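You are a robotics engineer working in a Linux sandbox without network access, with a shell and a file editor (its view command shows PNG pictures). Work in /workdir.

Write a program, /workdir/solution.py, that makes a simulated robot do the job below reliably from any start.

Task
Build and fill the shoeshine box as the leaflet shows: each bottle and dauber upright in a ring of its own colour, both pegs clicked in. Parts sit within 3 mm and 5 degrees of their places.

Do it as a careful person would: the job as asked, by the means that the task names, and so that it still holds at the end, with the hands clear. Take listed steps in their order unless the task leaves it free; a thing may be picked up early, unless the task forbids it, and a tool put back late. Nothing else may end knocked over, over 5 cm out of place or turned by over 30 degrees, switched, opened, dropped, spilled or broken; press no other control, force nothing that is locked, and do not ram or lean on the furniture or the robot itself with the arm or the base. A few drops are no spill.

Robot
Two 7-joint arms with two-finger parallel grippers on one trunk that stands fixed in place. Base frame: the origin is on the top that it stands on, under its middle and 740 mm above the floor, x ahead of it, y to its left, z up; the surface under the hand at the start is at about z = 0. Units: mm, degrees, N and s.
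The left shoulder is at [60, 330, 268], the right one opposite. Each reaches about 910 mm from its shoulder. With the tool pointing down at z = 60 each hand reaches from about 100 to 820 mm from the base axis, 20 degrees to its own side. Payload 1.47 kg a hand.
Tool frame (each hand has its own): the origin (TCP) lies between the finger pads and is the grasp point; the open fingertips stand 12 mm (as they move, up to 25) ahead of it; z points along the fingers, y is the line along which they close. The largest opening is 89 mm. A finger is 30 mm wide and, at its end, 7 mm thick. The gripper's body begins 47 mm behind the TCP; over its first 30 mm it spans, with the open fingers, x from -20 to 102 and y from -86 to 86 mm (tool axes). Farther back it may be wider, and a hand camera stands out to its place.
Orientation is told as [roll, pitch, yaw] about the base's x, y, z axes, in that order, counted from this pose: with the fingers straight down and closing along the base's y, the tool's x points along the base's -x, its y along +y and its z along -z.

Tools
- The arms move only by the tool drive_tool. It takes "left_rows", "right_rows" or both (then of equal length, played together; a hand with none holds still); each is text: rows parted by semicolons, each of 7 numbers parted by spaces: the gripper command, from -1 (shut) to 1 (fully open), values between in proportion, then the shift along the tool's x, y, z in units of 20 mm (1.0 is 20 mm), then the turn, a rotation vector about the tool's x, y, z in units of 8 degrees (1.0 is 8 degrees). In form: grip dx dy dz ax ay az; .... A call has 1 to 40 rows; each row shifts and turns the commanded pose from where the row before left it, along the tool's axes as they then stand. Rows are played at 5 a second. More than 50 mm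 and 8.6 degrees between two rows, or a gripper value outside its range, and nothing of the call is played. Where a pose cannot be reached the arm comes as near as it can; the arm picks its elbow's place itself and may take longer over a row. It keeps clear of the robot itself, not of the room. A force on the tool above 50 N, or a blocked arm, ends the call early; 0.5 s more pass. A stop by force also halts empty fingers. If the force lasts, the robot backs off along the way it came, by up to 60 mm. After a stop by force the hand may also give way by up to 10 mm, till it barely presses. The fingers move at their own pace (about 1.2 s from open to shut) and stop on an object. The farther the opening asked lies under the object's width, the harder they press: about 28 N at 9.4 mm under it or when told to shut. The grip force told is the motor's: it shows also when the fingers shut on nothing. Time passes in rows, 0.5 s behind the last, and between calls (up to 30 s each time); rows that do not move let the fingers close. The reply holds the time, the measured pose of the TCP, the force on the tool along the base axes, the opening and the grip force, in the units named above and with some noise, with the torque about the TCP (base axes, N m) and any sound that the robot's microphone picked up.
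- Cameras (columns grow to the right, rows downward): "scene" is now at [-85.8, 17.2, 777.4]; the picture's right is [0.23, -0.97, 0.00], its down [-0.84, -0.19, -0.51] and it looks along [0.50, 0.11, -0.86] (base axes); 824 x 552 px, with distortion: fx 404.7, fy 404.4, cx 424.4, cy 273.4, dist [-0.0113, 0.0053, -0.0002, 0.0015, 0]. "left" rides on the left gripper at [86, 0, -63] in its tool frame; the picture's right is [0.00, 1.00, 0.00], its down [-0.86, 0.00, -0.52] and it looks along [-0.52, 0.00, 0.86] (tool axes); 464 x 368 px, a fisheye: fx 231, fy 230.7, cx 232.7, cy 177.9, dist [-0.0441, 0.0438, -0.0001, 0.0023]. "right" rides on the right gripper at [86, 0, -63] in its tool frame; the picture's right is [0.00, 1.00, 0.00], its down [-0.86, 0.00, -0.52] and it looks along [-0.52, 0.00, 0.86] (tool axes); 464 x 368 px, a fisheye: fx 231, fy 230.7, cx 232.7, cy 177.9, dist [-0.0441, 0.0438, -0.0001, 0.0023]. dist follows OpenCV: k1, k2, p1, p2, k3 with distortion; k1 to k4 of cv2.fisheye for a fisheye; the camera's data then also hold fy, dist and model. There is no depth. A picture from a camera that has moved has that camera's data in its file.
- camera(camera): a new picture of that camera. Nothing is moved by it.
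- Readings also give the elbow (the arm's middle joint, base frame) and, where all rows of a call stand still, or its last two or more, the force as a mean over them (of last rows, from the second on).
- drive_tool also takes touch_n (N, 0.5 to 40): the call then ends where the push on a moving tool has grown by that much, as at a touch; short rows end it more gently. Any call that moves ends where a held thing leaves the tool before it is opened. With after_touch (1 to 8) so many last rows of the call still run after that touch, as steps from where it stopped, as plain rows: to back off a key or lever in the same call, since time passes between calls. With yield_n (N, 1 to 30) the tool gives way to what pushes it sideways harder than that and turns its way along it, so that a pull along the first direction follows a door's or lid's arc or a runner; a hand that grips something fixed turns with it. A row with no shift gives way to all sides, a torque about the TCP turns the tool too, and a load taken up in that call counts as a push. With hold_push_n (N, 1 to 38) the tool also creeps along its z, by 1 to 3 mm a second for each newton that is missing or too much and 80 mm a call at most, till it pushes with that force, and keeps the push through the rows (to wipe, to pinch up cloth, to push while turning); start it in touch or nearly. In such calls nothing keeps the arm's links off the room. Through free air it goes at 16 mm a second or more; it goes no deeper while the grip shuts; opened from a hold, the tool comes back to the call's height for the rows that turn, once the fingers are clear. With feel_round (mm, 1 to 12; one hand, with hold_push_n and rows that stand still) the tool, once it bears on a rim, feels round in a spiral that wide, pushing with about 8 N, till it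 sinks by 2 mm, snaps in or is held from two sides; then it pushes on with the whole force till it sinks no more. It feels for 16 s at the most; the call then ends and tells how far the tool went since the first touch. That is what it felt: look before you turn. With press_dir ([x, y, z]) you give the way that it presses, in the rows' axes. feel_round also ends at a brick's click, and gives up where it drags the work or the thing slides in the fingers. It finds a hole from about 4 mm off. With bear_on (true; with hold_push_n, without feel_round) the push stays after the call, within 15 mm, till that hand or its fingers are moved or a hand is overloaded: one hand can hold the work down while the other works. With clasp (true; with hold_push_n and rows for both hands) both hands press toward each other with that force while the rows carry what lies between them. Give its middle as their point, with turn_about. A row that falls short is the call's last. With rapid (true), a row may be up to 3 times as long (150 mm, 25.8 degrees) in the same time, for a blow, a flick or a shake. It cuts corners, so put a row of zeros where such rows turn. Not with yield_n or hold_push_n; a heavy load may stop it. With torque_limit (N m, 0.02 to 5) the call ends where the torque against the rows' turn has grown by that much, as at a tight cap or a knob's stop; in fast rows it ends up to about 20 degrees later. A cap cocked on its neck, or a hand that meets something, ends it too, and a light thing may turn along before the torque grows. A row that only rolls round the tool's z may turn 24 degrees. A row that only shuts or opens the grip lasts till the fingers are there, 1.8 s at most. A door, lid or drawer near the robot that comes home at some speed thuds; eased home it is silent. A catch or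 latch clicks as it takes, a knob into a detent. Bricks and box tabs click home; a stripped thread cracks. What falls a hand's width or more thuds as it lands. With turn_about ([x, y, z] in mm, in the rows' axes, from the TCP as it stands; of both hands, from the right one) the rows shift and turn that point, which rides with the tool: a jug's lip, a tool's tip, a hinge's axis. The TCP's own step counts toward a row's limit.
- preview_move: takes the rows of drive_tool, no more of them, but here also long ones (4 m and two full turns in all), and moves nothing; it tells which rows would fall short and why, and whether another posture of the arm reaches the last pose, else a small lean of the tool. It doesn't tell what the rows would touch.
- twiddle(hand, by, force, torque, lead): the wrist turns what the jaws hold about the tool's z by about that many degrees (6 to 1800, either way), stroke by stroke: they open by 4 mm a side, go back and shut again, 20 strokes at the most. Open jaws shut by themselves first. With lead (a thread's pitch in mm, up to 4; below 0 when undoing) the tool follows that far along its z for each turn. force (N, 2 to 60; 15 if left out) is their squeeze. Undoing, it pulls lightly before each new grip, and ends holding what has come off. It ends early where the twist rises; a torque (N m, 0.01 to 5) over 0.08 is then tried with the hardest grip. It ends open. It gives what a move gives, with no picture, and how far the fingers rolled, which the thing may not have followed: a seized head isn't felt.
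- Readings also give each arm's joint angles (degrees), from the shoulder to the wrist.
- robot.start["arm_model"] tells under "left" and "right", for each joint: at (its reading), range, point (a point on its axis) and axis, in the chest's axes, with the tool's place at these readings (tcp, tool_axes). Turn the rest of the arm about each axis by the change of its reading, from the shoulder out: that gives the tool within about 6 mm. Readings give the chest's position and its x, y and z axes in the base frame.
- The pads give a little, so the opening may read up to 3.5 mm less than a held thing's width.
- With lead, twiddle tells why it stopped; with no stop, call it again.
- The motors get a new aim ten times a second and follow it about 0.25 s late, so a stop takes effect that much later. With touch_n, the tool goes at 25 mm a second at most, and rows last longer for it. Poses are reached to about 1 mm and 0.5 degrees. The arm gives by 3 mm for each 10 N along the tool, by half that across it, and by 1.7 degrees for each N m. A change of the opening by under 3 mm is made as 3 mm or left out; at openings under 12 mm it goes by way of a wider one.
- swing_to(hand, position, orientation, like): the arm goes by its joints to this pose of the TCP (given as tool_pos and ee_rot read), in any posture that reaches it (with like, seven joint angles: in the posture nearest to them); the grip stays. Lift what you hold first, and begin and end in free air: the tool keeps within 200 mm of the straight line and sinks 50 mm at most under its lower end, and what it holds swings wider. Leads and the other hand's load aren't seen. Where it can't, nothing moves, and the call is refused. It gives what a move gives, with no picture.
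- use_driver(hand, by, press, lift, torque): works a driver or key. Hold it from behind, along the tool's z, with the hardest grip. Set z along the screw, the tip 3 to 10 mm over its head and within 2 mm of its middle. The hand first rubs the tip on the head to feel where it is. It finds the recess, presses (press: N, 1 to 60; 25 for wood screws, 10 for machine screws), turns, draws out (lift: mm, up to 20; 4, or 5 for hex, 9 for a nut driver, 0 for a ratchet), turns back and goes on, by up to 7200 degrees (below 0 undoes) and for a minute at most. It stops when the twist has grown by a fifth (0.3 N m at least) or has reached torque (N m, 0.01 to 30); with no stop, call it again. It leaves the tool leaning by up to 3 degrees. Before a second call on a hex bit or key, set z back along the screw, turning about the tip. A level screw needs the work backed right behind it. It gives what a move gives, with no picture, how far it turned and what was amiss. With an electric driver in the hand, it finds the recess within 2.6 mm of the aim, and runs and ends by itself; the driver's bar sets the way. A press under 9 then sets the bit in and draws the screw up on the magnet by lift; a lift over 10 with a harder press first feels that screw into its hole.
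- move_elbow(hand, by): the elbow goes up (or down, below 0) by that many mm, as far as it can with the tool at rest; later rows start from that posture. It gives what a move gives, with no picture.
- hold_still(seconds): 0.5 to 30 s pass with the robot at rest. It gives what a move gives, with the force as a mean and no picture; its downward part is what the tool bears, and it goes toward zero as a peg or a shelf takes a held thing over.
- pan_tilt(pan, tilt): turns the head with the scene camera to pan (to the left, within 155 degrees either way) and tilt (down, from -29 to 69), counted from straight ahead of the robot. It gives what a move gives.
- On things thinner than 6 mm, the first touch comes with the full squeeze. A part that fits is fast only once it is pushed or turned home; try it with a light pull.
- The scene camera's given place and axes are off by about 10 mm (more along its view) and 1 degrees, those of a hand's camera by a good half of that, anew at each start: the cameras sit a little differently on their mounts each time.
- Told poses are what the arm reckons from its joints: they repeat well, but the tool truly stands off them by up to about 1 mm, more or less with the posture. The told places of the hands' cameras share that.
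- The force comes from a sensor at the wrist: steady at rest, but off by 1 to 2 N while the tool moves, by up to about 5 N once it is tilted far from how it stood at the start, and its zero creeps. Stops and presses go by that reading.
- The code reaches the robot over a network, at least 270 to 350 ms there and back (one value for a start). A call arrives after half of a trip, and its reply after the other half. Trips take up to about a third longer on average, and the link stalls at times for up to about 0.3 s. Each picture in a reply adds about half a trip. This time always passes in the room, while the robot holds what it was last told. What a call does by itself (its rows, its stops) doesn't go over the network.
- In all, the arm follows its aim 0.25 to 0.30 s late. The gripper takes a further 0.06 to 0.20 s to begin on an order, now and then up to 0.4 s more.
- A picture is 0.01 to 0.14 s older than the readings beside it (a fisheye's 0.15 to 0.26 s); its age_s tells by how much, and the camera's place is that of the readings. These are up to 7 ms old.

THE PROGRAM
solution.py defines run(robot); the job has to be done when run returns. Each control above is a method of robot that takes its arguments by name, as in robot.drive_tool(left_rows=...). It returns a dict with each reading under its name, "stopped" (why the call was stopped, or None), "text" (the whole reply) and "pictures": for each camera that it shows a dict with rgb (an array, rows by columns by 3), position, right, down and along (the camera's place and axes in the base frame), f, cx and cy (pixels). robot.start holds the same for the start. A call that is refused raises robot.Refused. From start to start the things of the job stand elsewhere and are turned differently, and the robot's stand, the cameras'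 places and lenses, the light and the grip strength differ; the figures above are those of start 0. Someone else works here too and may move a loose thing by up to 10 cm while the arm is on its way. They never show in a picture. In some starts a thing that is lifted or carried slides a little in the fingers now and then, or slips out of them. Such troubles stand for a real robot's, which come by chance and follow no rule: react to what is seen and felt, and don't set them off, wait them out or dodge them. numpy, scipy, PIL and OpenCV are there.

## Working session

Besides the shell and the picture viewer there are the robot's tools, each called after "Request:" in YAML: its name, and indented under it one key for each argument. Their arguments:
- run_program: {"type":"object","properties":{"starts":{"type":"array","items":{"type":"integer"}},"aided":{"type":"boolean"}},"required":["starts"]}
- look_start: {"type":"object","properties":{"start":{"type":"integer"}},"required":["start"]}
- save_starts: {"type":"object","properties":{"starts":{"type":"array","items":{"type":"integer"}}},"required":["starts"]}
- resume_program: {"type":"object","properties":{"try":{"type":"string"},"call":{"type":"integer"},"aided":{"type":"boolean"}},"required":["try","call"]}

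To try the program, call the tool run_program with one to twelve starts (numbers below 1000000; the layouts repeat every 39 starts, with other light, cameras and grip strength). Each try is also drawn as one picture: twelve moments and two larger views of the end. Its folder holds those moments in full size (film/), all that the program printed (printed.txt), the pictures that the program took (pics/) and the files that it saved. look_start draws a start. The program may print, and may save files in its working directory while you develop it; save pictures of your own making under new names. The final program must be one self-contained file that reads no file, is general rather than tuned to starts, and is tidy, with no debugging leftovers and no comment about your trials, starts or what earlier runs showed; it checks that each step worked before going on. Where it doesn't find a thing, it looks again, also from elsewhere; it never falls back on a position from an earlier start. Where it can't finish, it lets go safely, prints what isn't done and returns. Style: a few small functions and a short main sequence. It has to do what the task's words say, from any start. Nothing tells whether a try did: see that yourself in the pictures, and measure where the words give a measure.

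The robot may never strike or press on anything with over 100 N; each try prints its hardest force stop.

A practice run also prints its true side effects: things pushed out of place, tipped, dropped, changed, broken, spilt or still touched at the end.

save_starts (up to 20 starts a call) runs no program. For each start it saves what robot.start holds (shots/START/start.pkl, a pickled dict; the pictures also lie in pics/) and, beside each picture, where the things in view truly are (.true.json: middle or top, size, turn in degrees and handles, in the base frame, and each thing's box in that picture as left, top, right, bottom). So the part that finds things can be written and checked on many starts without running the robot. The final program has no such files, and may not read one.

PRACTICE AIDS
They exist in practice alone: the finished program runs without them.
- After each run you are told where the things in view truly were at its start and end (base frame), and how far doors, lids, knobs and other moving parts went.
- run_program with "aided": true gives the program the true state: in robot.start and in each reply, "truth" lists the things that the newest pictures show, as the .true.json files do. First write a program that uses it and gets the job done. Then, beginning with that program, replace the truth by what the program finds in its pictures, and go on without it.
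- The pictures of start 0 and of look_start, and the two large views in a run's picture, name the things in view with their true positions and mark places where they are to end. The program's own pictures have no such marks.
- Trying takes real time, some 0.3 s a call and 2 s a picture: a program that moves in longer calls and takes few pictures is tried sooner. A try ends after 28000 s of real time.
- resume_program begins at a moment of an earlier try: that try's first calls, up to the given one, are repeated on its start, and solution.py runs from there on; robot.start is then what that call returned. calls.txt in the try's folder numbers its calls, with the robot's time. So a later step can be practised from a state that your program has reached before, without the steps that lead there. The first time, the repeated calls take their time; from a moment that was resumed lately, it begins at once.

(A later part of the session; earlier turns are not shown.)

Request:
run_program:
  starts: [312,313,314,315,316,317,318,319,320,321,322,323]

```text
start 312: the program ran to its end; ended at 852 s after 426 calls; force stops 0; side effects: none; picture: runs/043_start312/film.png
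truly, at the start (base frame, mm): shoeshine frame middle [387.0, 82.0, 75.0], turned -164.0 degrees; side board middle [240.0, -240.0, 31.0], turned -90.0 degrees; side board middle [290.0, -240.0, 31.0], turned -90.0 degrees; cream bottle middle [145.0, 219.0, 44.0], turned -123.0 degrees; cream dauber middle [81.0, 419.0, 43.0], turned -116.0 degrees; cream bottle middle [262.0, 592.0, 44.0], turned -174.0 degrees; cream dauber middle [210.0, 396.0, 43.0], turned -168.0 degrees; cream bottle middle [261.0, 484.0, 44.0], turned -58.0 degrees; cream dauber middle [319.0, 260.0, 43.0], turned 26.0 degrees; cream bottle middle [233.0, 239.0, 44.0], turned 123.0 degrees; cream dauber middle [143.0, 45.0, 43.0], turned 85.0 degrees; hole plate middle [469.0, 362.0, 16.0], turned -93.0 degrees; top bar middle [344.0, -236.0, 19.0], turned -94.0 degrees; footrest middle [463.0, -163.0, 14.0], turned -80.0 degrees; lock peg middle [692.0, -164.0, 21.0], turned 108.0 degrees; lock peg middle [606.0, -193.0, 21.0], turned 79.0 degrees
truly, at the end (base frame, mm): shoeshine frame middle [387.0, 81.0, 75.0], turned -164.0 degrees; side board middle [367.0, 147.0, 38.0], turned 16.0 degrees; side board middle [406.0, 16.0, 38.0], turned -164.0 degrees; cream bottle middle [479.0, 81.0, 57.0], turned 133.0 degrees; cream dauber middle [459.0, 140.0, 56.0], turned -69.0 degrees; cream bottle middle [424.0, 64.0, 57.0], turned 112.0 degrees; cream dauber middle [404.0, 124.0, 56.0], turned -32.0 degrees; cream bottle middle [368.0, 48.0, 57.0], turned -161.0 degrees; cream dauber middle [350.0, 108.0, 56.0], turned -18.0 degrees; cream bottle middle [312.0, 31.0, 57.0], turned 154.0 degrees; cream dauber middle [292.0, 91.0, 56.0], turned -168.0 degrees; hole plate middle [387.0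, 82.0, 54.0], turned -164.0 degrees; top bar middle [387.0, 81.0, 146.0], turned -164.0 degrees; footrest middle [386.0, 82.0, 164.0], turned -163.0 degrees; lock peg middle [516.0, 119.0, 143.0], turned 36.0 degrees; lock peg middle [258.0, 44.0, 143.0], turned 124.0 degrees
the box is built and filled

start 313: the program ran to its end; ended at 805 s after 432 calls; force stops 0; side effects: none; picture: runs/043_start313/film.png
truly, at the start (base frame, mm): shoeshine frame middle [242.0, -91.0, 75.0], turned -4.0 degrees; side board middle [240.0, -340.0, 31.0], turned -90.0 degrees; side board middle [290.0, -340.0, 31.0], turned -90.0 degrees; cream bottle middle [290.0, 69.0, 44.0], turned 5.0 degrees; cream dauber middle [300.0, 203.0, 43.0], turned -70.0 degrees; cream bottle middle [227.0, 41.0, 44.0], turned 21.0 degrees; cream dauber middle [274.0, 343.0, 43.0], turned 80.0 degrees; cream bottle middle [442.0, 74.0, 44.0], turned -15.0 degrees; cream dauber middle [252.0, 257.0, 43.0], turned -79.0 degrees; cream bottle middle [195.0, 376.0, 44.0], turned 68.0 degrees; cream dauber middle [271.0, 397.0, 43.0], turned 108.0 degrees; hole plate middle [435.0, 280.0, 16.0], turned -90.0 degrees; top bar middle [352.0, -375.0, 19.0], turned -95.0 degrees; footrest middle [526.0, -331.0, 14.0], turned 159.0 degrees; lock peg middle [68.0, -215.0, 21.0], turned -164.0 degrees; lock peg middle [447.0, -188.0, 21.0], turned -97.0 degrees
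truly, at the end (base frame, mm): shoeshine frame middle [245.0, -93.0, 75.0], turned -4.0 degrees; side board middle [250.0, -25.0, 38.0], turned -4.0 degrees; side board middle [239.0, -161.0, 38.0], turned -4.0 degrees; cream bottle middle [332.0, -126.0, 57.0], turned -136.0 degrees; cream dauber middle [336.0, -64.0, 56.0], turned 135.0 degrees; cream bottle middle [274.0, -122.0, 57.0], turned 17.0 degrees; cream dauber middle [277.0, -60.0, 56.0], turned 15.0 degrees; cream bottle middle [215.0, -117.0, 57.0], turned -125.0 degrees; cream dauber middle [219.0, -55.0, 56.0], turned -127.0 degrees; cream bottle middle [158.0, -114.0, 57.0], turned 63.0 degrees; cream dauber middle [161.0, -52.0, 56.0], turned 89.0 degrees; hole plate middle [246.0, -93.0, 54.0], turned 176.0 degrees; top bar middle [245.0, -94.0, 146.0], turned -4.0 degrees; footrest middle [244.0, -92.0, 164.0], turned 176.0 degrees; lock peg middle [112.0, -83.0, 143.0], turned 146.0 degrees; lock peg middle [379.0, -103.0, 143.0], turned -72.0 degrees
the box is built and filled

start 314: the program ran to its end; ended at 824 s after 431 calls; force stops 0; side effects: none; picture: runs/043_start314/film.png
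truly, at the start (base frame, mm): shoeshine frame middle [222.0, 41.0, 75.0], turned 6.0 degrees; side board middle [240.0, -340.0, 31.0], turned -90.0 degrees; side board middle [290.0, -340.0, 31.0], turned -90.0 degrees; cream bottle middle [262.0, 345.0, 44.0], turned -8.0 degrees; cream dauber middle [327.0, 400.0, 43.0], turned 104.0 degrees; cream bottle middle [262.0, 412.0, 44.0], turned -159.0 degrees; cream dauber middle [420.0, 168.0, 43.0], turned 95.0 degrees; cream bottle middle [354.0, 200.0, 44.0], turned -97.0 degrees; cream dauber middle [139.0, 413.0, 43.0], turned 142.0 degrees; cream bottle middle [197.0, 362.0, 44.0], turned -108.0 degrees; cream dauber middle [127.0, 185.0, 43.0], turned -20.0 degrees; hole plate middle [535.0, 308.0, 16.0], turned 26.0 degrees; top bar middle [375.0, -368.0, 19.0], turned -88.0 degrees; footrest middle [460.0, -260.0, 14.0], turned -92.0 degrees; lock peg middle [543.0, -493.0, 21.0], turned -32.0 degrees; lock peg middle [485.0, -539.0, 21.0], turned 35.0 degrees
truly, at the end (base frame, mm): shoeshine frame middle [221.0, 39.0, 75.0], turned 6.0 degrees; side board middle [215.0, 107.0, 38.0], turned 6.0 degrees; side board middle [228.0, -28.0, 38.0], turned 6.0 degrees; cream bottle middle [311.0, 22.0, 57.0], turned 178.0 degrees; cream dauber middle [304.0, 83.0, 56.0], turned -86.0 degrees; cream bottle middle [254.0, 16.0, 57.0], turned 132.0 degrees; cream dauber middle [246.0, 78.0, 56.0], turned 26.0 degrees; cream bottle middle [196.0, 10.0, 57.0], turned -151.0 degrees; cream dauber middle [188.0, 73.0, 56.0], turned 43.0 degrees; cream bottle middle [138.0, 4.0, 57.0], turned -57.0 degrees; cream dauber middle [132.0, 67.0, 56.0], turned 165.0 degrees; hole plate middle [221.0, 40.0, 54.0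], turned -174.0 degrees; top bar middle [222.0, 40.0, 146.0], turned 6.0 degrees; footrest middle [222.0, 41.0, 164.0], turned -174.0 degrees; lock peg middle [88.0, 26.0, 143.0], turned 65.0 degrees; lock peg middle [355.0, 53.0, 143.0], turned 115.0 degrees
the box is built and filled

start 315: the program ran to its end; ended at 869 s after 444 calls; force stops 0; side effects: none; picture: runs/043_start315/film.png
truly, at the start (base frame, mm): shoeshine frame middle [285.0, -131.0, 75.0], turned -172.0 degrees; side board middle [240.0, -440.0, 31.0], turned -90.0 degrees; side board middle [290.0, -440.0, 31.0], turned -90.0 degrees; cream bottle middle [308.0, 84.0, 44.0], turned -73.0 degrees; cream dauber middle [503.0, -65.0, 43.0], turned 151.0 degrees; cream bottle middle [410.0, -307.0, 44.0], turned 15.0 degrees; cream dauber middle [412.0, 112.0, 43.0], turned 80.0 degrees; cream bottle middle [333.0, 303.0, 44.0], turned -13.0 degrees; cream dauber middle [330.0, 20.0, 43.0], turned 142.0 degrees; cream bottle middle [101.0, 121.0, 44.0], turned 26.0 degrees; cream dauber middle [66.0, -48.0, 43.0], turned -10.0 degrees; hole plate middle [469.0, 315.0, 16.0], turned 103.0 degrees; top bar middle [462.0, -701.0, 19.0], turned -8.0 degrees; footrest middle [543.0, -455.0, 14.0], turned 163.0 degrees; lock peg middle [258.0, -260.0, 21.0], turned -60.0 degrees; lock peg middle [600.0, -599.0, 21.0], turned -177.0 degrees
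truly, at the end (base frame, mm): shoeshine frame middle [285.0, -131.0, 75.0], turned -172.0 degrees; side board middle [276.0, -63.0, 38.0], turned 8.0 degrees; side board middle [294.0, -198.0, 38.0], turned 8.0 degrees; cream bottle middle [196.0, -115.0, 57.0], turned -126.0 degrees; cream dauber middle [203.0, -179.0, 56.0], turned 128.0 degrees; cream bottle middle [253.0, -108.0, 57.0], turned 112.0 degrees; cream dauber middle [261.0, -170.0, 56.0], turned -62.0 degrees; cream bottle middle [311.0, -101.0, 57.0], turned -140.0 degrees; cream dauber middle [320.0, -162.0, 56.0], turned 75.0 degrees; cream bottle middle [370.0, -93.0, 57.0], turned -71.0 degrees; cream dauber middle [376.0, -154.0, 56.0], turned -108.0 degrees; hole plate middle [286.0, -131.0, 54.0], turned 8.0 degrees; top bar middle [286.0, -130.0, 146.0], turned 8.0 degrees; footrest middle [286.0, -131.0, 164.0], turned 8.0 degrees; lock peg middle [152.0, -149.0, 143.0], turned -8.0 degrees; lock peg middle [418.0, -113.0, 143.0], turned -109.0 degrees
the box is built and filled

start 316: the program ran to its end; ended at 814 s after 418 calls; force stops 0; side effects: none; picture: runs/043_start316/film.png
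truly, at the start (base frame, mm): shoeshine frame middle [326.0, 70.0, 75.0], turned -96.0 degrees; side board middle [240.0, -240.0, 31.0], turned -90.0 degrees; side board middle [290.0, -240.0, 31.0], turned -90.0 degrees; cream bottle middle [145.0, 84.0, 44.0], turned -85.0 degrees; cream dauber middle [276.0, 291.0, 43.0], turned -91.0 degrees; cream bottle middle [502.0, 185.0, 44.0], turned -122.0 degrees; cream dauber middle [185.0, 208.0, 43.0], turned 162.0 degrees; cream bottle middle [133.0, 493.0, 44.0], turned 179.0 degrees; cream dauber middle [467.0, 28.0, 43.0], turned -158.0 degrees; cream bottle middle [236.0, 519.0, 44.0], turned 51.0 degrees; cream dauber middle [176.0, 322.0, 43.0], turned 13.0 degrees; hole plate middle [449.0, 419.0, 16.0], turned -89.0 degrees; top bar middle [337.0, -258.0, 19.0], turned -88.0 degrees; footrest middle [583.0, -251.0, 14.0], turned 154.0 degrees; lock peg middle [404.0, -248.0, 21.0], turned -90.0 degrees; lock peg middle [466.0, -439.0, 21.0], turned -155.0 degrees
truly, at the end (base frame, mm): shoeshine frame middle [326.0, 69.0, 75.0], turned -96.0 degrees; side board middle [258.0, 77.0, 38.0], turned 84.0 degrees; side board middle [393.0, 62.0, 38.0], turned -96.0 degrees; cream bottle middle [361.0, 153.0, 57.0], turned -107.0 degrees; cream dauber middle [300.0, 160.0, 56.0], turned 173.0 degrees; cream bottle middle [355.0, 95.0, 57.0], turned -98.0 degrees; cream dauber middle [294.0, 101.0, 56.0], turned 81.0 degrees; cream bottle middle [349.0, 37.0, 57.0], turned 69.0 degrees; cream dauber middle [288.0, 43.0, 56.0], turned -119.0 degrees; cream bottle middle [343.0, -21.0, 57.0], turned 91.0 degrees; cream dauber middle [282.0, -15.0, 56.0], turned 81.0 degrees; hole plate middle [325.0,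 69.0, 54.0], turned -96.0 degrees; top bar middle [326.0, 70.0, 146.0], turned -96.0 degrees; footrest middle [325.0, 69.0, 164.0], turned -96.0 degrees; lock peg middle [312.0, -64.0, 143.0], turned -64.0 degrees; lock peg middle [339.0, 203.0, 143.0], turned -88.0 degrees
the box is built and filled

start 317: the program ran to its end; ended at 1661 s after 831 calls; force stops 0; side effects: none; picture: runs/043_start317/film.png
truly, at the start (base frame, mm): shoeshine frame middle [311.0, -129.0, 75.0], turned -84.0 degrees; side board middle [240.0, -440.0, 31.0], turned -90.0 degrees; side board middle [290.0, -440.0, 31.0], turned -90.0 degrees; cream bottle middle [254.0, 129.0, 44.0], turned -110.0 degrees; cream dauber middle [198.0, 73.0, 43.0], turned 87.0 degrees; cream bottle middle [118.0, -119.0, 44.0], turned 53.0 degrees; cream dauber middle [217.0, 398.0, 43.0], turned 129.0 degrees; cream bottle middle [174.0, -18.0, 44.0], turned -79.0 degrees; cream dauber middle [291.0, 233.0, 43.0], turned -119.0 degrees; cream bottle middle [141.0, 249.0, 44.0], turned -12.0 degrees; cream dauber middle [102.0, 82.0, 43.0], turned -167.0 degrees; hole plate middle [487.0, 210.0, 16.0], turned 10.0 degrees; top bar middle [344.0, -482.0, 19.0], turned -94.0 degrees; footrest middle [530.0, -438.0, 14.0], turned 180.0 degrees; lock peg middle [529.0, -161.0, 21.0], turned -145.0 degrees; lock peg middle [527.0, -249.0, 21.0], turned -129.0 degrees
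truly, at the end (base frame, mm): shoeshine frame middle [312.0, -130.0, 75.0], turned -84.0 degrees; side board middle [244.0, -137.0, 38.0], turned 96.0 degrees; cream bottle middle [330.0, -41.0, 57.0], turned -134.0 degrees; cream dauber middle [268.0, -47.0, 56.0], turned 63.0 degrees; cream bottle middle [336.0, -97.0, 57.0], turned 14.0 degrees; cream dauber middle [275.0, -105.0, 56.0], turned 75.0 degrees; cream bottle middle [341.0, -156.0, 57.0], turned -73.0 degrees; cream dauber middle [280.0, -163.0, 56.0], turned -68.0 degrees; cream bottle middle [348.0, -214.0, 57.0], turned 114.0 degrees; cream dauber middle [286.0, -221.0, 56.0], turned -176.0 degrees; hole plate middle [312.0, -130.0, 54.0], turned -84.0 degrees; top bar middle [312.0, -129.0, 146.0], turned 96.0 degrees; footrest middle [311.0, -130.0, 164.0], turned -84.0 degrees; lock peg middle [326.0, -263.0, 143.0], turned -170.0 degrees; lock peg middle [298.0, 4.0, 143.0], turned -110.0 degrees
plate: it does not go in
plate: it does not go in
plate: it does not go in
bar: the fingers missed it
the box is built and filled

start 318: the program ran to its end; ended at 882 s after 454 calls; force stops 0; side effects: none; picture: runs/043_start318/film.png
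truly, at the start (base frame, mm): shoeshine frame middle [231.0, -158.0, 75.0], turned 177.0 degrees; side board middle [240.0, -440.0, 31.0], turned -90.0 degrees; side board middle [290.0, -440.0, 31.0], turned -90.0 degrees; cream bottle middle [102.0, 120.0, 44.0], turned 19.0 degrees; cream dauber middle [111.0, 54.0, 43.0], turned -57.0 degrees; cream bottle middle [472.0, 0.0, 44.0], turned -21.0 degrees; cream dauber middle [423.0, -63.0, 43.0], turned -63.0 degrees; cream bottle middle [340.0, 158.0, 44.0], turned -6.0 degrees; cream dauber middle [212.0, 398.0, 43.0], turned -36.0 degrees; cream bottle middle [252.0, 62.0, 44.0], turned 116.0 degrees; cream dauber middle [265.0, 123.0, 43.0], turned -28.0 degrees; hole plate middle [384.0, 285.0, 16.0], turned 12.0 degrees; top bar middle [361.0, -461.0, 19.0], turned -98.0 degrees; footrest middle [604.0, -426.0, 14.0], turned 168.0 degrees; lock peg middle [587.0, -556.0, 21.0], turned 28.0 degrees; lock peg middle [118.0, -474.0, 21.0], turned -111.0 degrees
truly, at the end (base frame, mm): shoeshine frame middle [230.0, -157.0, 75.0], turned 177.0 degrees; side board middle [226.0, -225.0, 38.0], turned -3.0 degrees; side board middle [233.0, -89.0, 38.0], turned -3.0 degrees; cream bottle middle [316.0, -190.0, 57.0], turned -88.0 degrees; cream dauber middle [320.0, -128.0, 56.0], turned -151.0 degrees; cream bottle middle [258.0, -186.0, 57.0], turned 36.0 degrees; cream dauber middle [262.0, -125.0, 56.0], turned 24.0 degrees; cream bottle middle [200.0, -183.0, 57.0], turned -24.0 degrees; cream dauber middle [204.0, -121.0, 56.0], turned 80.0 degrees; cream bottle middle [143.0, -180.0, 57.0], turned -127.0 degrees; cream dauber middle [146.0, -118.0, 56.0], turned -76.0 degrees; hole plate middle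 [231.0, -158.0, 54.0], turned 177.0 degrees; top bar middle [230.0, -158.0, 146.0], turned -3.0 degrees; footrest middle [230.0, -156.0, 164.0], turned 177.0 degrees; lock peg middle [364.0, -165.0, 143.0], turned 85.0 degrees; lock peg middle [96.0, -150.0, 143.0], turned 36.0 degrees
the box is built and filled

start 319: the program ran to its end; ended at 834 s after 429 calls; force stops 0; side effects: none; picture: runs/043_start319/film.png
truly, at the start (base frame, mm): shoeshine frame middle [321.0, 45.0, 75.0], turned -5.0 degrees; side board middle [190.0, -290.0, 31.0], turned -90.0 degrees; side board middle [240.0, -290.0, 31.0], turned -90.0 degrees; cream bottle middle [228.0, 499.0, 44.0], turned -172.0 degrees; cream dauber middle [94.0, -53.0, 43.0], turned -67.0 degrees; cream bottle middle [320.0, 437.0, 44.0], turned 5.0 degrees; cream dauber middle [167.0, 179.0, 43.0], turned 109.0 degrees; cream bottle middle [223.0, 308.0, 44.0], turned 78.0 degrees; cream dauber middle [43.0, 217.0, 43.0], turned -37.0 degrees; cream bottle middle [226.0, -99.0, 44.0], turned -136.0 degrees; cream dauber middle [200.0, 415.0, 43.0], turned -173.0 degrees; hole plate middle [430.0, 330.0, 16.0], turned -84.0 degrees; top bar middle [350.0, -276.0, 19.0], turned -114.0 degrees; footrest middle [584.0, -352.0, 14.0], turned 96.0 degrees; lock peg middle [353.0, -102.0, 21.0], turned -38.0 degrees; lock peg middle [384.0, -490.0, 21.0], turned 5.0 degrees
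truly, at the end (base frame, mm): shoeshine frame middle [320.0, 44.0, 75.0], turned -5.0 degrees; side board middle [327.0, 111.0, 38.0], turned -5.0 degrees; side board middle [315.0, -23.0, 38.0], turned -5.0 degrees; cream bottle middle [406.0, 9.0, 57.0], turned -27.0 degrees; cream dauber middle [411.0, 70.0, 56.0], turned -12.0 degrees; cream bottle middle [347.0, 15.0, 57.0], turned -60.0 degrees; cream dauber middle [354.0, 77.0, 56.0], turned 29.0 degrees; cream bottle middle [290.0, 19.0, 57.0], turned -153.0 degrees; cream dauber middle [295.0, 81.0, 56.0], turned 152.0 degrees; cream bottle middle [233.0, 25.0, 57.0], turned -66.0 degrees; cream dauber middle [237.0, 86.0, 56.0], turned 137.0 degrees; hole plate middle [321.0, 44.0, 54.0], turned 175.0 degrees; top bar middle [321.0, 44.0, 146.0], turned 175.0 degrees; footrest middle [321.0, 45.0, 164.0], turned 175.0 degrees; lock peg middle [454.0, 33.0, 143.0], turned -28.0 degrees; lock peg middle [187.0, 56.0, 143.0], turned 105.0 degrees
the box is built and filled

start 320: the program ran to its end; ended at 922 s after 505 calls; force stops 0; side effects: none; picture: runs/043_start320/film.png
truly, at the start (base frame, mm): shoeshine frame middle [235.0, -67.0, 75.0], turned 176.0 degrees; side board middle [240.0, -340.0, 31.0], turned -90.0 degrees; side board middle [290.0, -340.0, 31.0], turned -90.0 degrees; cream bottle middle [299.0, 314.0, 44.0], turned 132.0 degrees; cream dauber middle [504.0, 103.0, 43.0], turned 11.0 degrees; cream bottle middle [564.0, 287.0, 44.0], turned 103.0 degrees; cream dauber middle [334.0, 95.0, 43.0], turned 156.0 degrees; cream bottle middle [136.0, 228.0, 44.0], turned 160.0 degrees; cream dauber middle [99.0, 119.0, 43.0], turned 98.0 degrees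; cream bottle middle [211.0, 96.0, 44.0], turned -93.0 degrees; cream dauber middle [416.0, 455.0, 43.0], turned 165.0 degrees; hole plate middle [435.0, 280.0, 16.0], turned -90.0 degrees; top bar middle [346.0, -370.0, 19.0], turned -87.0 degrees; footrest middle [440.0, -304.0, 14.0], turned -87.0 degrees; lock peg middle [543.0, -475.0, 21.0], turned 53.0 degrees; lock peg middle [470.0, -500.0, 21.0], turned -132.0 degrees
truly, at the end (base frame, mm): shoeshine frame middle [236.0, -66.0, 75.0], turned 176.0 degrees; side board middle [241.0, 2.0, 38.0], turned 176.0 degrees; side board middle [231.0, -133.0, 38.0], turned -4.0 degrees; cream bottle middle [321.0, -98.0, 57.0], turned -51.0 degrees; cream dauber middle [326.0, -35.0, 56.0], turned -142.0 degrees; cream bottle middle [264.0, -94.0, 57.0], turned 24.0 degrees; cream dauber middle [268.0, -32.0, 56.0], turned 93.0 degrees; cream bottle middle [205.0, -89.0, 57.0], turned -129.0 degrees; cream dauber middle [209.0, -28.0, 56.0], turned 94.0 degrees; cream bottle middle [146.0, -85.0, 57.0], turned -172.0 degrees; cream dauber middle [151.0, -24.0, 56.0], turned 146.0 degrees; hole plate middle [236.0, -65.0, 54.0], turned 176.0 degrees; top bar middle [236.0, -65.0, 146.0], turned -4.0 degrees; footrest middle [237.0, -64.0, 164.0], turned 176.0 degrees; lock peg middle [370.0, -75.0, 143.0], turned 109.0 degrees; lock peg middle [102.0, -57.0, 143.0], turned 40.0 degrees
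peg: it is not seen where it was
the box is built and filled

start 321: the program ran to its end; ended at 990 s after 503 calls; force stops 0; side effects: none; picture: runs/043_start321/film.png
truly, at the start (base frame, mm): shoeshine frame middle [420.0, -85.0, 75.0], turned 70.0 degrees; side board middle [240.0, -390.0, 31.0], turned -90.0 degrees; side board middle [290.0, -390.0, 31.0], turned -90.0 degrees; cream bottle middle [268.0, 378.0, 44.0], turned 101.0 degrees; cream dauber middle [184.0, 149.0, 43.0], turned -38.0 degrees; cream bottle middle [240.0, 469.0, 44.0], turned -59.0 degrees; cream dauber middle [347.0, 226.0, 43.0], turned -123.0 degrees; cream bottle middle [411.0, 135.0, 44.0], turned -177.0 degrees; cream dauber middle [134.0, 169.0, 43.0], turned -122.0 degrees; cream bottle middle [200.0, 48.0, 44.0], turned 50.0 degrees; cream dauber middle [291.0, 258.0, 43.0], turned 68.0 degrees; hole plate middle [582.0, 235.0, 16.0], turned -1.0 degrees; top bar middle [540.0, -606.0, 19.0], turned -14.0 degrees; footrest middle [499.0, -421.0, 14.0], turned -8.0 degrees; lock peg middle [580.0, -343.0, 21.0], turned -165.0 degrees; lock peg middle [466.0, -313.0, 21.0], turned 165.0 degrees
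truly, at the end (base frame, mm): shoeshine frame middle [420.0, -86.0, 75.0], turned 70.0 degrees; side board middle [483.0, -109.0, 38.0], turned -109.0 degrees; side board middle [356.0, -64.0, 38.0], turned 70.0 degrees; cream bottle middle [474.0, -13.0, 57.0], turned -23.0 degrees; cream dauber middle [415.0, 9.0, 56.0], turned -87.0 degrees; cream bottle middle [454.0, -65.0, 57.0], turned -123.0 degrees; cream dauber middle [395.0, -45.0, 56.0], turned -143.0 degrees; cream bottle middle [435.0, -122.0, 57.0], turned 148.0 degrees; cream dauber middle [375.0, -100.0, 56.0], turned 173.0 degrees; cream bottle middle [416.0, -176.0, 57.0], turned 45.0 degrees; cream dauber middle [357.0, -156.0, 56.0], turned 154.0 degrees; hole plate middle [419.0, -85.0, 54.0], turned -110.0 degrees; top bar middle [419.0, -85.0, 146.0], turned 70.0 degrees; footrest middle [418.0, -85.0, 164.0], turned -109.0 degrees; lock peg middle [375.0, -212.0, 143.0], turned -140.0 degrees; lock peg middle [464.0, 41.0, 143.0], turned -152.0 degrees
rest: the hand does not get down to it
the box is built and filled

start 322: the program ran to its end; ended at 965 s after 493 calls; force stops 0; side effects: none; picture: runs/043_start322/film.png
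truly, at the start (base frame, mm): shoeshine frame middle [357.0, 36.0, 75.0], turned 173.0 degrees; side board middle [240.0, -240.0, 31.0], turned -90.0 degrees; side board middle [290.0, -240.0, 31.0], turned -90.0 degrees; cream bottle middle [99.0, 204.0, 44.0], turned 27.0 degrees; cream dauber middle [161.0, 462.0, 43.0], turned 8.0 degrees; cream bottle middle [323.0, 266.0, 44.0], turned 113.0 degrees; cream dauber middle [246.0, 456.0, 43.0], turned -53.0 degrees; cream bottle middle [476.0, 276.0, 44.0], turned 13.0 degrees; cream dauber middle [165.0, 238.0, 43.0], turned 102.0 degrees; cream bottle middle [414.0, 423.0, 44.0], turned -134.0 degrees; cream dauber middle [260.0, 249.0, 43.0], turned -96.0 degrees; hole plate middle [529.0, 485.0, 16.0], turned -89.0 degrees; top bar middle [380.0, -249.0, 19.0], turned -100.0 degrees; footrest middle [588.0, -241.0, 14.0], turned 153.0 degrees; lock peg middle [129.0, -94.0, 21.0], turned 141.0 degrees; lock peg middle [598.0, -372.0, 21.0], turned 24.0 degrees
truly, at the end (base frame, mm): shoeshine frame middle [356.0, 35.0, 75.0], turned 173.0 degrees; side board middle [365.0, 102.0, 38.0], turned -7.0 degrees; side board middle [348.0, -32.0, 38.0], turned 173.0 degrees; cream bottle middle [440.0, -3.0, 57.0], turned -70.0 degrees; cream dauber middle [446.0, 59.0, 56.0], turned 92.0 degrees; cream bottle middle [382.0, 4.0, 57.0], turned 76.0 degrees; cream dauber middle [390.0, 66.0, 56.0], turned -15.0 degrees; cream bottle middle [324.0, 12.0, 57.0], turned 22.0 degrees; cream dauber middle [332.0, 74.0, 56.0], turned -130.0 degrees; cream bottle middle [267.0, 18.0, 57.0], turned -161.0 degrees; cream dauber middle [274.0, 80.0, 56.0], turned -88.0 degrees; hole plate middle [357.0, 35.0, 54.0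], turned 173.0 degrees; top bar middle [356.0, 35.0, 146.0], turned 173.0 degrees; footrest middle [356.0, 36.0, 164.0], turned 173.0 degrees; lock peg middle [223.0, 51.0, 143.0], turned 134.0 degrees; lock peg middle [489.0, 18.0, 143.0], turned 60.0 degrees
bottle: stopped in row 4 (left hand): the held thing left the tool; the commanded pose is now the measured one
the box is built and filled

start 323: the program ran to its end; ended at 802 s after 417 calls; force stops 0; side effects: none; picture: runs/043_start323/film.png
truly, at the start (base frame, mm): shoeshine frame middle [326.0, 29.0, 75.0], turned -3.0 degrees; side board middle [190.0, -290.0, 31.0], turned -90.0 degrees; side board middle [240.0, -290.0, 31.0], turned -90.0 degrees; cream bottle middle [242.0, 547.0, 44.0], turned -119.0 degrees; cream dauber middle [84.0, 423.0, 43.0], turned 131.0 degrees; cream bottle middle [314.0, 178.0, 44.0], turned 22.0 degrees; cream dauber middle [400.0, 440.0, 43.0], turned 155.0 degrees; cream bottle middle [249.0, 356.0, 44.0], turned 92.0 degrees; cream dauber middle [102.0, 119.0, 43.0], turned 6.0 degrees; cream bottle middle [67.0, 215.0, 44.0], turned -95.0 degrees; cream dauber middle [148.0, 445.0, 43.0], turned -134.0 degrees; hole plate middle [498.0, 336.0, 16.0], turned -179.0 degrees; top bar middle [314.0, -246.0, 19.0], turned -95.0 degrees; footrest middle [496.0, -265.0, 14.0], turned -166.0 degrees; lock peg middle [394.0, -477.0, 21.0], turned 74.0 degrees; lock peg middle [540.0, -412.0, 21.0], turned 95.0 degrees
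truly, at the end (base frame, mm): shoeshine frame middle [326.0, 28.0, 75.0], turned -3.0 degrees; side board middle [329.0, 95.0, 38.0], turned -3.0 degrees; side board middle [322.0, -40.0, 38.0], turned -3.0 degrees; cream bottle middle [411.0, -4.0, 57.0], turned 28.0 degrees; cream dauber middle [415.0, 58.0, 56.0], turned 158.0 degrees; cream bottle middle [353.0, 0.0, 57.0], turned 4.0 degrees; cream dauber middle [357.0, 62.0, 56.0], turned 89.0 degrees; cream bottle middle [296.0, 2.0, 57.0], turned -17.0 degrees; cream dauber middle [299.0, 66.0, 56.0], turned 3.0 degrees; cream bottle middle [238.0, 7.0, 57.0], turned -24.0 degrees; cream dauber middle [240.0, 68.0, 56.0], turned 148.0 degrees; hole plate middle [326.0, 28.0, 54.0], turned 177.0 degrees; top bar middle [325.0, 28.0, 146.0], turned 177.0 degrees; footrest middle [325.0, 29.0, 164.0], turned 177.0 degrees; lock peg middle [459.0, 20.0, 143.0], turned 146.0 degrees; lock peg middle [192.0, 35.0, 143.0], turned -178.0 degrees
the box is built and filled
```

```bash
cd /workdir; ls runs | tail -15; ls runs/043_start317; cat runs/043_start317/printed.txt
```

```text
042_start283
042_start284
042_start285
043_start312
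043_start313
043_start314
043_start315
043_start316
043_start317
043_start318
043_start319
043_start320
043_start321
043_start322
043_start323
calls.txt
film
film.png
pics
printed.txt
solution.py
plate: it does not go in
plate: it does not go in
plate: it does not go in
bar: the fingers missed it
the box is built and filled
```

View /workdir/runs/043_start317/film.png

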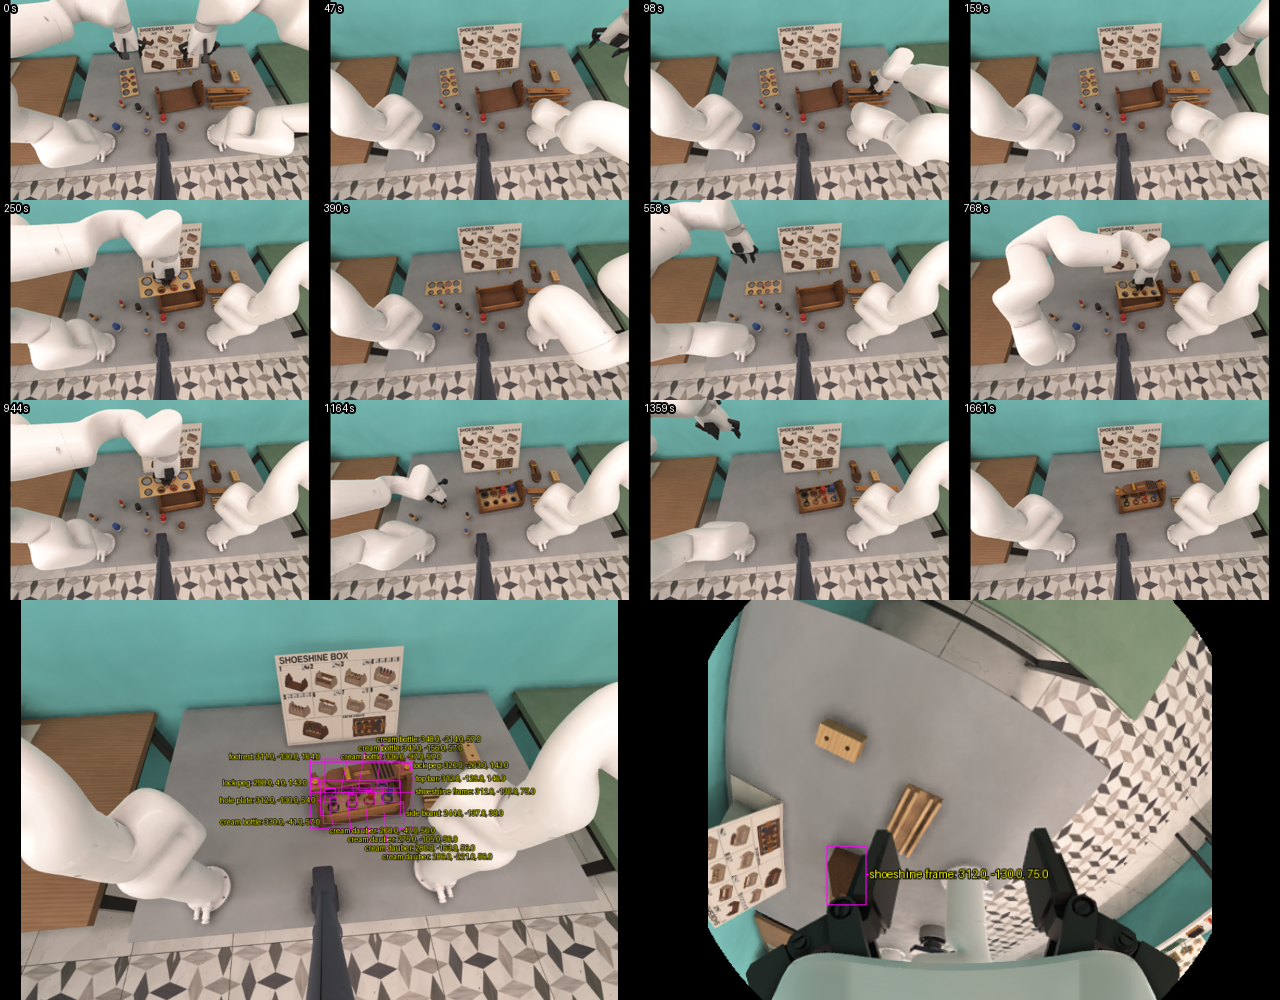

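```bash
cd /workdir; wc -l src/*; cat src/a_geo.py src/b_shapes.py
```

```text
   51 src/a_geo.py
  158 src/b_shapes.py
  308 src/c_see.py
  184 src/d_arm.py
  105 src/e_plan.py
  439 src/f_job.py
 1245 total
"""Build and fill the shoeshine box with two arms. Lengths are in mm, angles in degrees."""
from collections import namedtuple
from copy import copy
from functools import cache
from itertools import islice, product

import cv2
import numpy as np
from numpy.linalg import inv, norm
from scipy import ndimage
from scipy.spatial import ConvexHull, distance
from scipy.spatial.transform import Rotation


# ---------------------------------------------------------------- geometry

def pose(x=0, y=0, z=0, yaw=0, pitch=0, roll=0):
    T = np.eye(4)
    T[:3, :3] = Rotation.from_euler('xyz', [roll, pitch, yaw], degrees=True).as_matrix()
    T[:3, 3] = x, y, z
    return T


def screw(step):
    """The pose that shifts by step[:3] and turns by the rotation vector step[3:]."""
    T = np.eye(4)
    T[:3, :3], T[:3, 3] = cv2.Rodrigues(np.radians(step[3:]))[0], step[:3]
    return T


def between(A, B):
    """The step, in A's axes, that leads from pose A to pose B."""
    T = inv(A) @ B
    return np.r_[T[:3, 3], Rotation.from_matrix(T[:3, :3]).as_rotvec(degrees=True)]


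def placed(T, points):
    return np.asarray(points) @ T[:3, :3].T + T[:3, 3]


def yaw_of(T):
    return np.degrees(np.arctan2(T[1, 0], T[0, 0]))


def wrapped(angle):
    return (angle + 180) % 360 - 180


def downward(x, y, z, yaw=0, lean=0):
    """A tool pose with the fingers down, the camera towards yaw and the hand leaning that way."""
    return pose(x, y, z, yaw, lean, 180)


# ---------------------------------------------------------------- shapes

def prism(outline, axis, low, high):
    return np.array([np.insert(np.array(outline, float), axis, v, 1) for v in (low, high)])


def box(x0, x1, y0, y1, z0, z1):
    return prism([(x0, y0), (x1, y0), (x1, y1), (x0, y1)], 2, z0, z1)


def mirrored(prisms, axis):
    return prisms + [p * np.where(np.arange(3) == axis, -1, 1) for p in prisms]


def circle(x, y, z, radius, count):
    a = np.arange(count) * 2 * np.pi / count
    return np.c_[x + radius * np.cos(a), y + radius * np.sin(a), z + 0 * a]


def along(a, b, step=3):
    """Points on the line from a to b, each with the line's direction."""
    a, b = np.array([a, b], float)
    count = max(1, int(norm(b - a) / step))
    return np.c_[a + np.outer((np.arange(count) + .5) / count, b - a), np.tile((b - a) / norm(b - a), (count, 1))]


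class Shape:
    """Convex prisms, a turned profile of (radius, height) about an upright axis, and drawn marks."""

    def __init__(self, prisms=(), profile=(), axis=(0, 0), circles=(), lines=()):
        self.axis, self.circles = np.r_[axis, 0], circles
        self.bands = [(a, b) for a, b in zip(profile, profile[1:]) if b[1] > a[1]]
        self.solids = list(prisms) + [np.array([circle(*axis, z, r, 16) for r, z in band]) for band in self.bands]
        self.planes = np.array([np.resize(np.unique(ConvexHull(np.vstack(s)).equations.round(5), axis=0),
                                          (18 if profile else 8, 4)) for s in self.solids])
        edges = [along(*ends) for p in prisms for i in range(p.shape[1])
                 for ends in (p[0, [i - 1, i]], p[1, [i - 1, i]], p[:, i])]
        marks = [along(*ends) for ends in lines]
        for x, y, z, r in list(circles) + [(*axis, z, r) for r, z in profile]:
            rim = circle(x, y, z, r, max(16, int(2 * r)))
            marks.append(np.c_[rim, np.cross([0, 0, 1], rim - [x, y, z]) / r])
        self.lines = np.vstack([e[self.creased(e)] for e in edges] + marks)
        self.radius, self.height = norm(self.lines[:, :2], axis=1).max(), self.lines[:, 2].max()

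    def depth(self, points):
        """How far the points lie outside each face of each solid."""
        return np.tensordot(points, self.planes[..., :3], (-1, 2)) + self.planes[..., 3]

    def contains(self, points, margin=0):
        inside = (self.depth(points) <= -margin).all(-1).any(-1)
        for x, y, _, radius in self.circles:
            inside &= np.hypot(points[..., 0] - x, points[..., 1] - y) > radius + margin
        return inside

    def creased(self, edge):
        """Which points of an edge lie neither inside the shape nor on a flat face of it."""
        side = np.cross(edge[0, 3:], [.31, .53, .79])
        probes = circle(0, 0, 0, .2 / norm(side), 36) @ [side, np.cross(edge[0, 3:], side), side]
        count = (self.depth(edge[:, None, :3] + probes) < 0).all(3).any(2).sum(1)
        return (abs(count - 18) > 2) & (count < 35)

    def hides(self, points, eye):
        a, b = self.depth(points) + .25, self.depth(eye) + .25
        t = a / (a - b + 1e-9)
        enter, leave = np.where(a > 0, np.where(b > 0, 2, t), 0), np.where(b > 0, t, 1)
        return (enter.max(2) < leave.min(2)).any(1)

    def edges(self, eye):
        """Points and directions of the edges and outlines that are seen from the eye."""
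        found = [self.lines]
        x, y, z = eye - self.axis
        for (r0, z0), (r1, z1) in self.bands:
            spread = np.arccos(np.clip((r0 + (r1 - r0) * (z - z0) / (z1 - z0)) / np.hypot(x, y), -1, 1))
            for a in np.arctan2(y, x) + np.array([spread, -spread]):
                found.append(along(*[self.axis + [r * np.cos(a), r * np.sin(a), h] for r, h in ((r0, z0), (r1, z1))], 2))
        found = np.vstack(found)
        return found[~self.hides(found[:, :3], eye)]


def apart(shape, A, B):
    """The most that a point of the shape moves between two poses."""
    return norm(placed(A - B, shape.lines[:, :3]), axis=1).max()


def frame_shape():
    wall = prism([(-80, 0), (80, 0), (80, 65), (43, 136), (-43, 136), (-80, 65)], 0, 126, 142)
    horn = prism([(20.6, 136), (43, 136), (35.7, 150), (20.6, 150)], 0, 126, 142)
    ribs = [box(116, 126, 72.8, 78.8, 12, 62), box(116, 126, 57.2, 63.2, 12, 62)]
    end = [wall, box(116, 126, -57.2, 57.2, 12, 37.5)] + mirrored([horn] + ribs, 1)
    return Shape(mirrored(end, 0) + [box(-126, 126, -80, 80, 0, 12)], circles=[(x, 0, 136, 4.3) for x in (-134, 134)])


def rest_shape():
    outline = [(-104.1, -1.7, .3), (-101.5, -11, 10.4), (-96, -18.1, 17.9), (-89, -22.9, 22.8), (-80, -26.1, 26.3),
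               (-65, -26.3, 27.3), (-45, -24.1, 28), (-25, -21.6, 28.8), (-10, -22.1, 29.7), (5, -25.9, 31.9),
               (20, -30.2, 33.9), (35, -33.8, 34.3), (50, -35, 32.6), (65, -36, 29.8), (78, -35.2, 24.6),
               (90, -29.9, 15.9), (99, -22, 6.3), (104.1, -11, -3.7)]
    sole = [prism([(a[0], a[1]), (b[0], b[1]), (b[0], b[2]), (a[0], a[2])], 2, 0, 16.3)
            for a, b in zip(outline, outline[1:])]
    slot = box(-25.55, 25.55, -7.7, 7.7, 0, 16.3)[1]
    return Shape(sole + [box(-47.8, -36.3, -20.2, 20.2, 16.3, 27.3)], lines=[slot[[i - 1, i]] for i in range(4)])


RING_X = (-87, -29, 29, 87)
RING_Y = {'bottle': 27, 'dauber': -35}
SHAPES = {
    'frame': frame_shape(),
    'board': Shape([box(-125.5, 125.5, -4, 4, 0, 50)]),
    'plate': Shape([box(-125, 125, -55.25, 55.25, 0, 8)], [(6, 8), (6, 15), (7.8, 15), (7.8, 32)], (0, -7),
                   [(x, RING_Y[kind], 8, r) for x in RING_X for kind, r in (('bottle', 24.85), ('dauber', 18.7))]),
    'bottle': Shape(profile=[(17.8, 1), (17.8, 16.8), (17.8, 41.6), (17.8, 56), (14.85, 63.3), (14.85, 87)]),
    'dauber': Shape(profile=[(9.6, 0), (9.6, 15.7), (11.8, 15.7), (11.8, 42), (7.2, 55), (8.6, 58), (8.6, 84), (6.1, 86)]),
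    'bar': Shape([box(-148, 148, -20, 20, 9.5, 23.5), box(-24.7, 24.7, -6.8, 6.8, 23.5, 38)]
                 + mirrored([box(109, 125, -19, 19, 0, 9.5)], 0), circles=[(x, 0, 23.5, 4.3) for x in (-134, 134)]),
    'peg': Shape(profile=[(3.85, 0), (3.85, 28.5), (8.9, 28.5), (8.9, 39), (7, 41)]),
    'rest': rest_shape(),
    'rack': Shape([box(-90, 90, -13, 13, -6, 0)] + mirrored([box(-90, 90, 5, 13, 0, 14)], 1)),
    'block': Shape([box(-45, 45, -23, 23, 0, 32)], circles=[(x, 0, 32, 4.3) for x in (-23, 23)]),
    'hand': Shape([box(-60, 105, -66, 66, -260, -47), box(-30, 30, -60, 60, -47, 25)]),
    'leaflet': Shape([prism([(-75, 6), (75, 266), (77, 265), (-63, 5)], 1, -210, 210)]),
    'overhang': Shape([prism([(-66, 0), (77, 255), (77, 0)], 1, -210, 210)]),
}


def balls(x0, x1, y0, y1, z0, z1, radius):
    """Balls (x, y, z, radius) that fill a box."""
    rows = [np.linspace(a + radius, b - radius, int(np.ceil((b - a - 2 * radius) / radius / 1.5)) + 1)
            for a, b in ((x0, x1), (y0, y1), (z0, z1))]
    return np.array(list(product(*rows, [radius])))


def moved(T, spheres):
    return np.c_[placed(T, spheres[:, :3]), spheres[:, 3]]


def tip_ahead(opening):
    return np.interp(opening, [20, 40, 64, 89], [25, 24.5, 21, 12])


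@cache
def hand_balls(opening):
    w, tip = opening / 2, tip_ahead(opening)
    finger = np.vstack([balls(-15, 15, w, w + 8, tip - 42, tip, 4), balls(-15, 15, w, w + 22, tip - 58, tip - 38, 8),
                        balls(-10, 10, w + 4, w + 41, -85, tip - 50, 10)])
    return np.vstack([finger, finger * [1, -1, 1, 1], balls(-22, 33, -50, 50, -85, -47, 12),
                      balls(-39, 39, -52, 52, -260, -70, 39), balls(-59, -31, -22, 22, -126, -78, 12),
                      balls(72, 104, -22, 22, -104, -61, 12), balls(40, 80, -15, 15, -130, -95, 15)])


def rod(a, b, radius):
    return np.array([[*p, radius] for p in np.linspace(a, b, int(norm(np.subtract(b, a)) / radius * 1.5) + 2)])


MAST = np.vstack([rod((0, 0, 0), (0, 0, 10), 50), balls(-110, 60, -28, 28, 40, 104, 14), rod((-10, 0, 90), (-70, 0, 750), 22)])

COLUMNS = np.vstack([rod((60, y, 50), (60, y, 300), 56) for y in (330, -330)])
```

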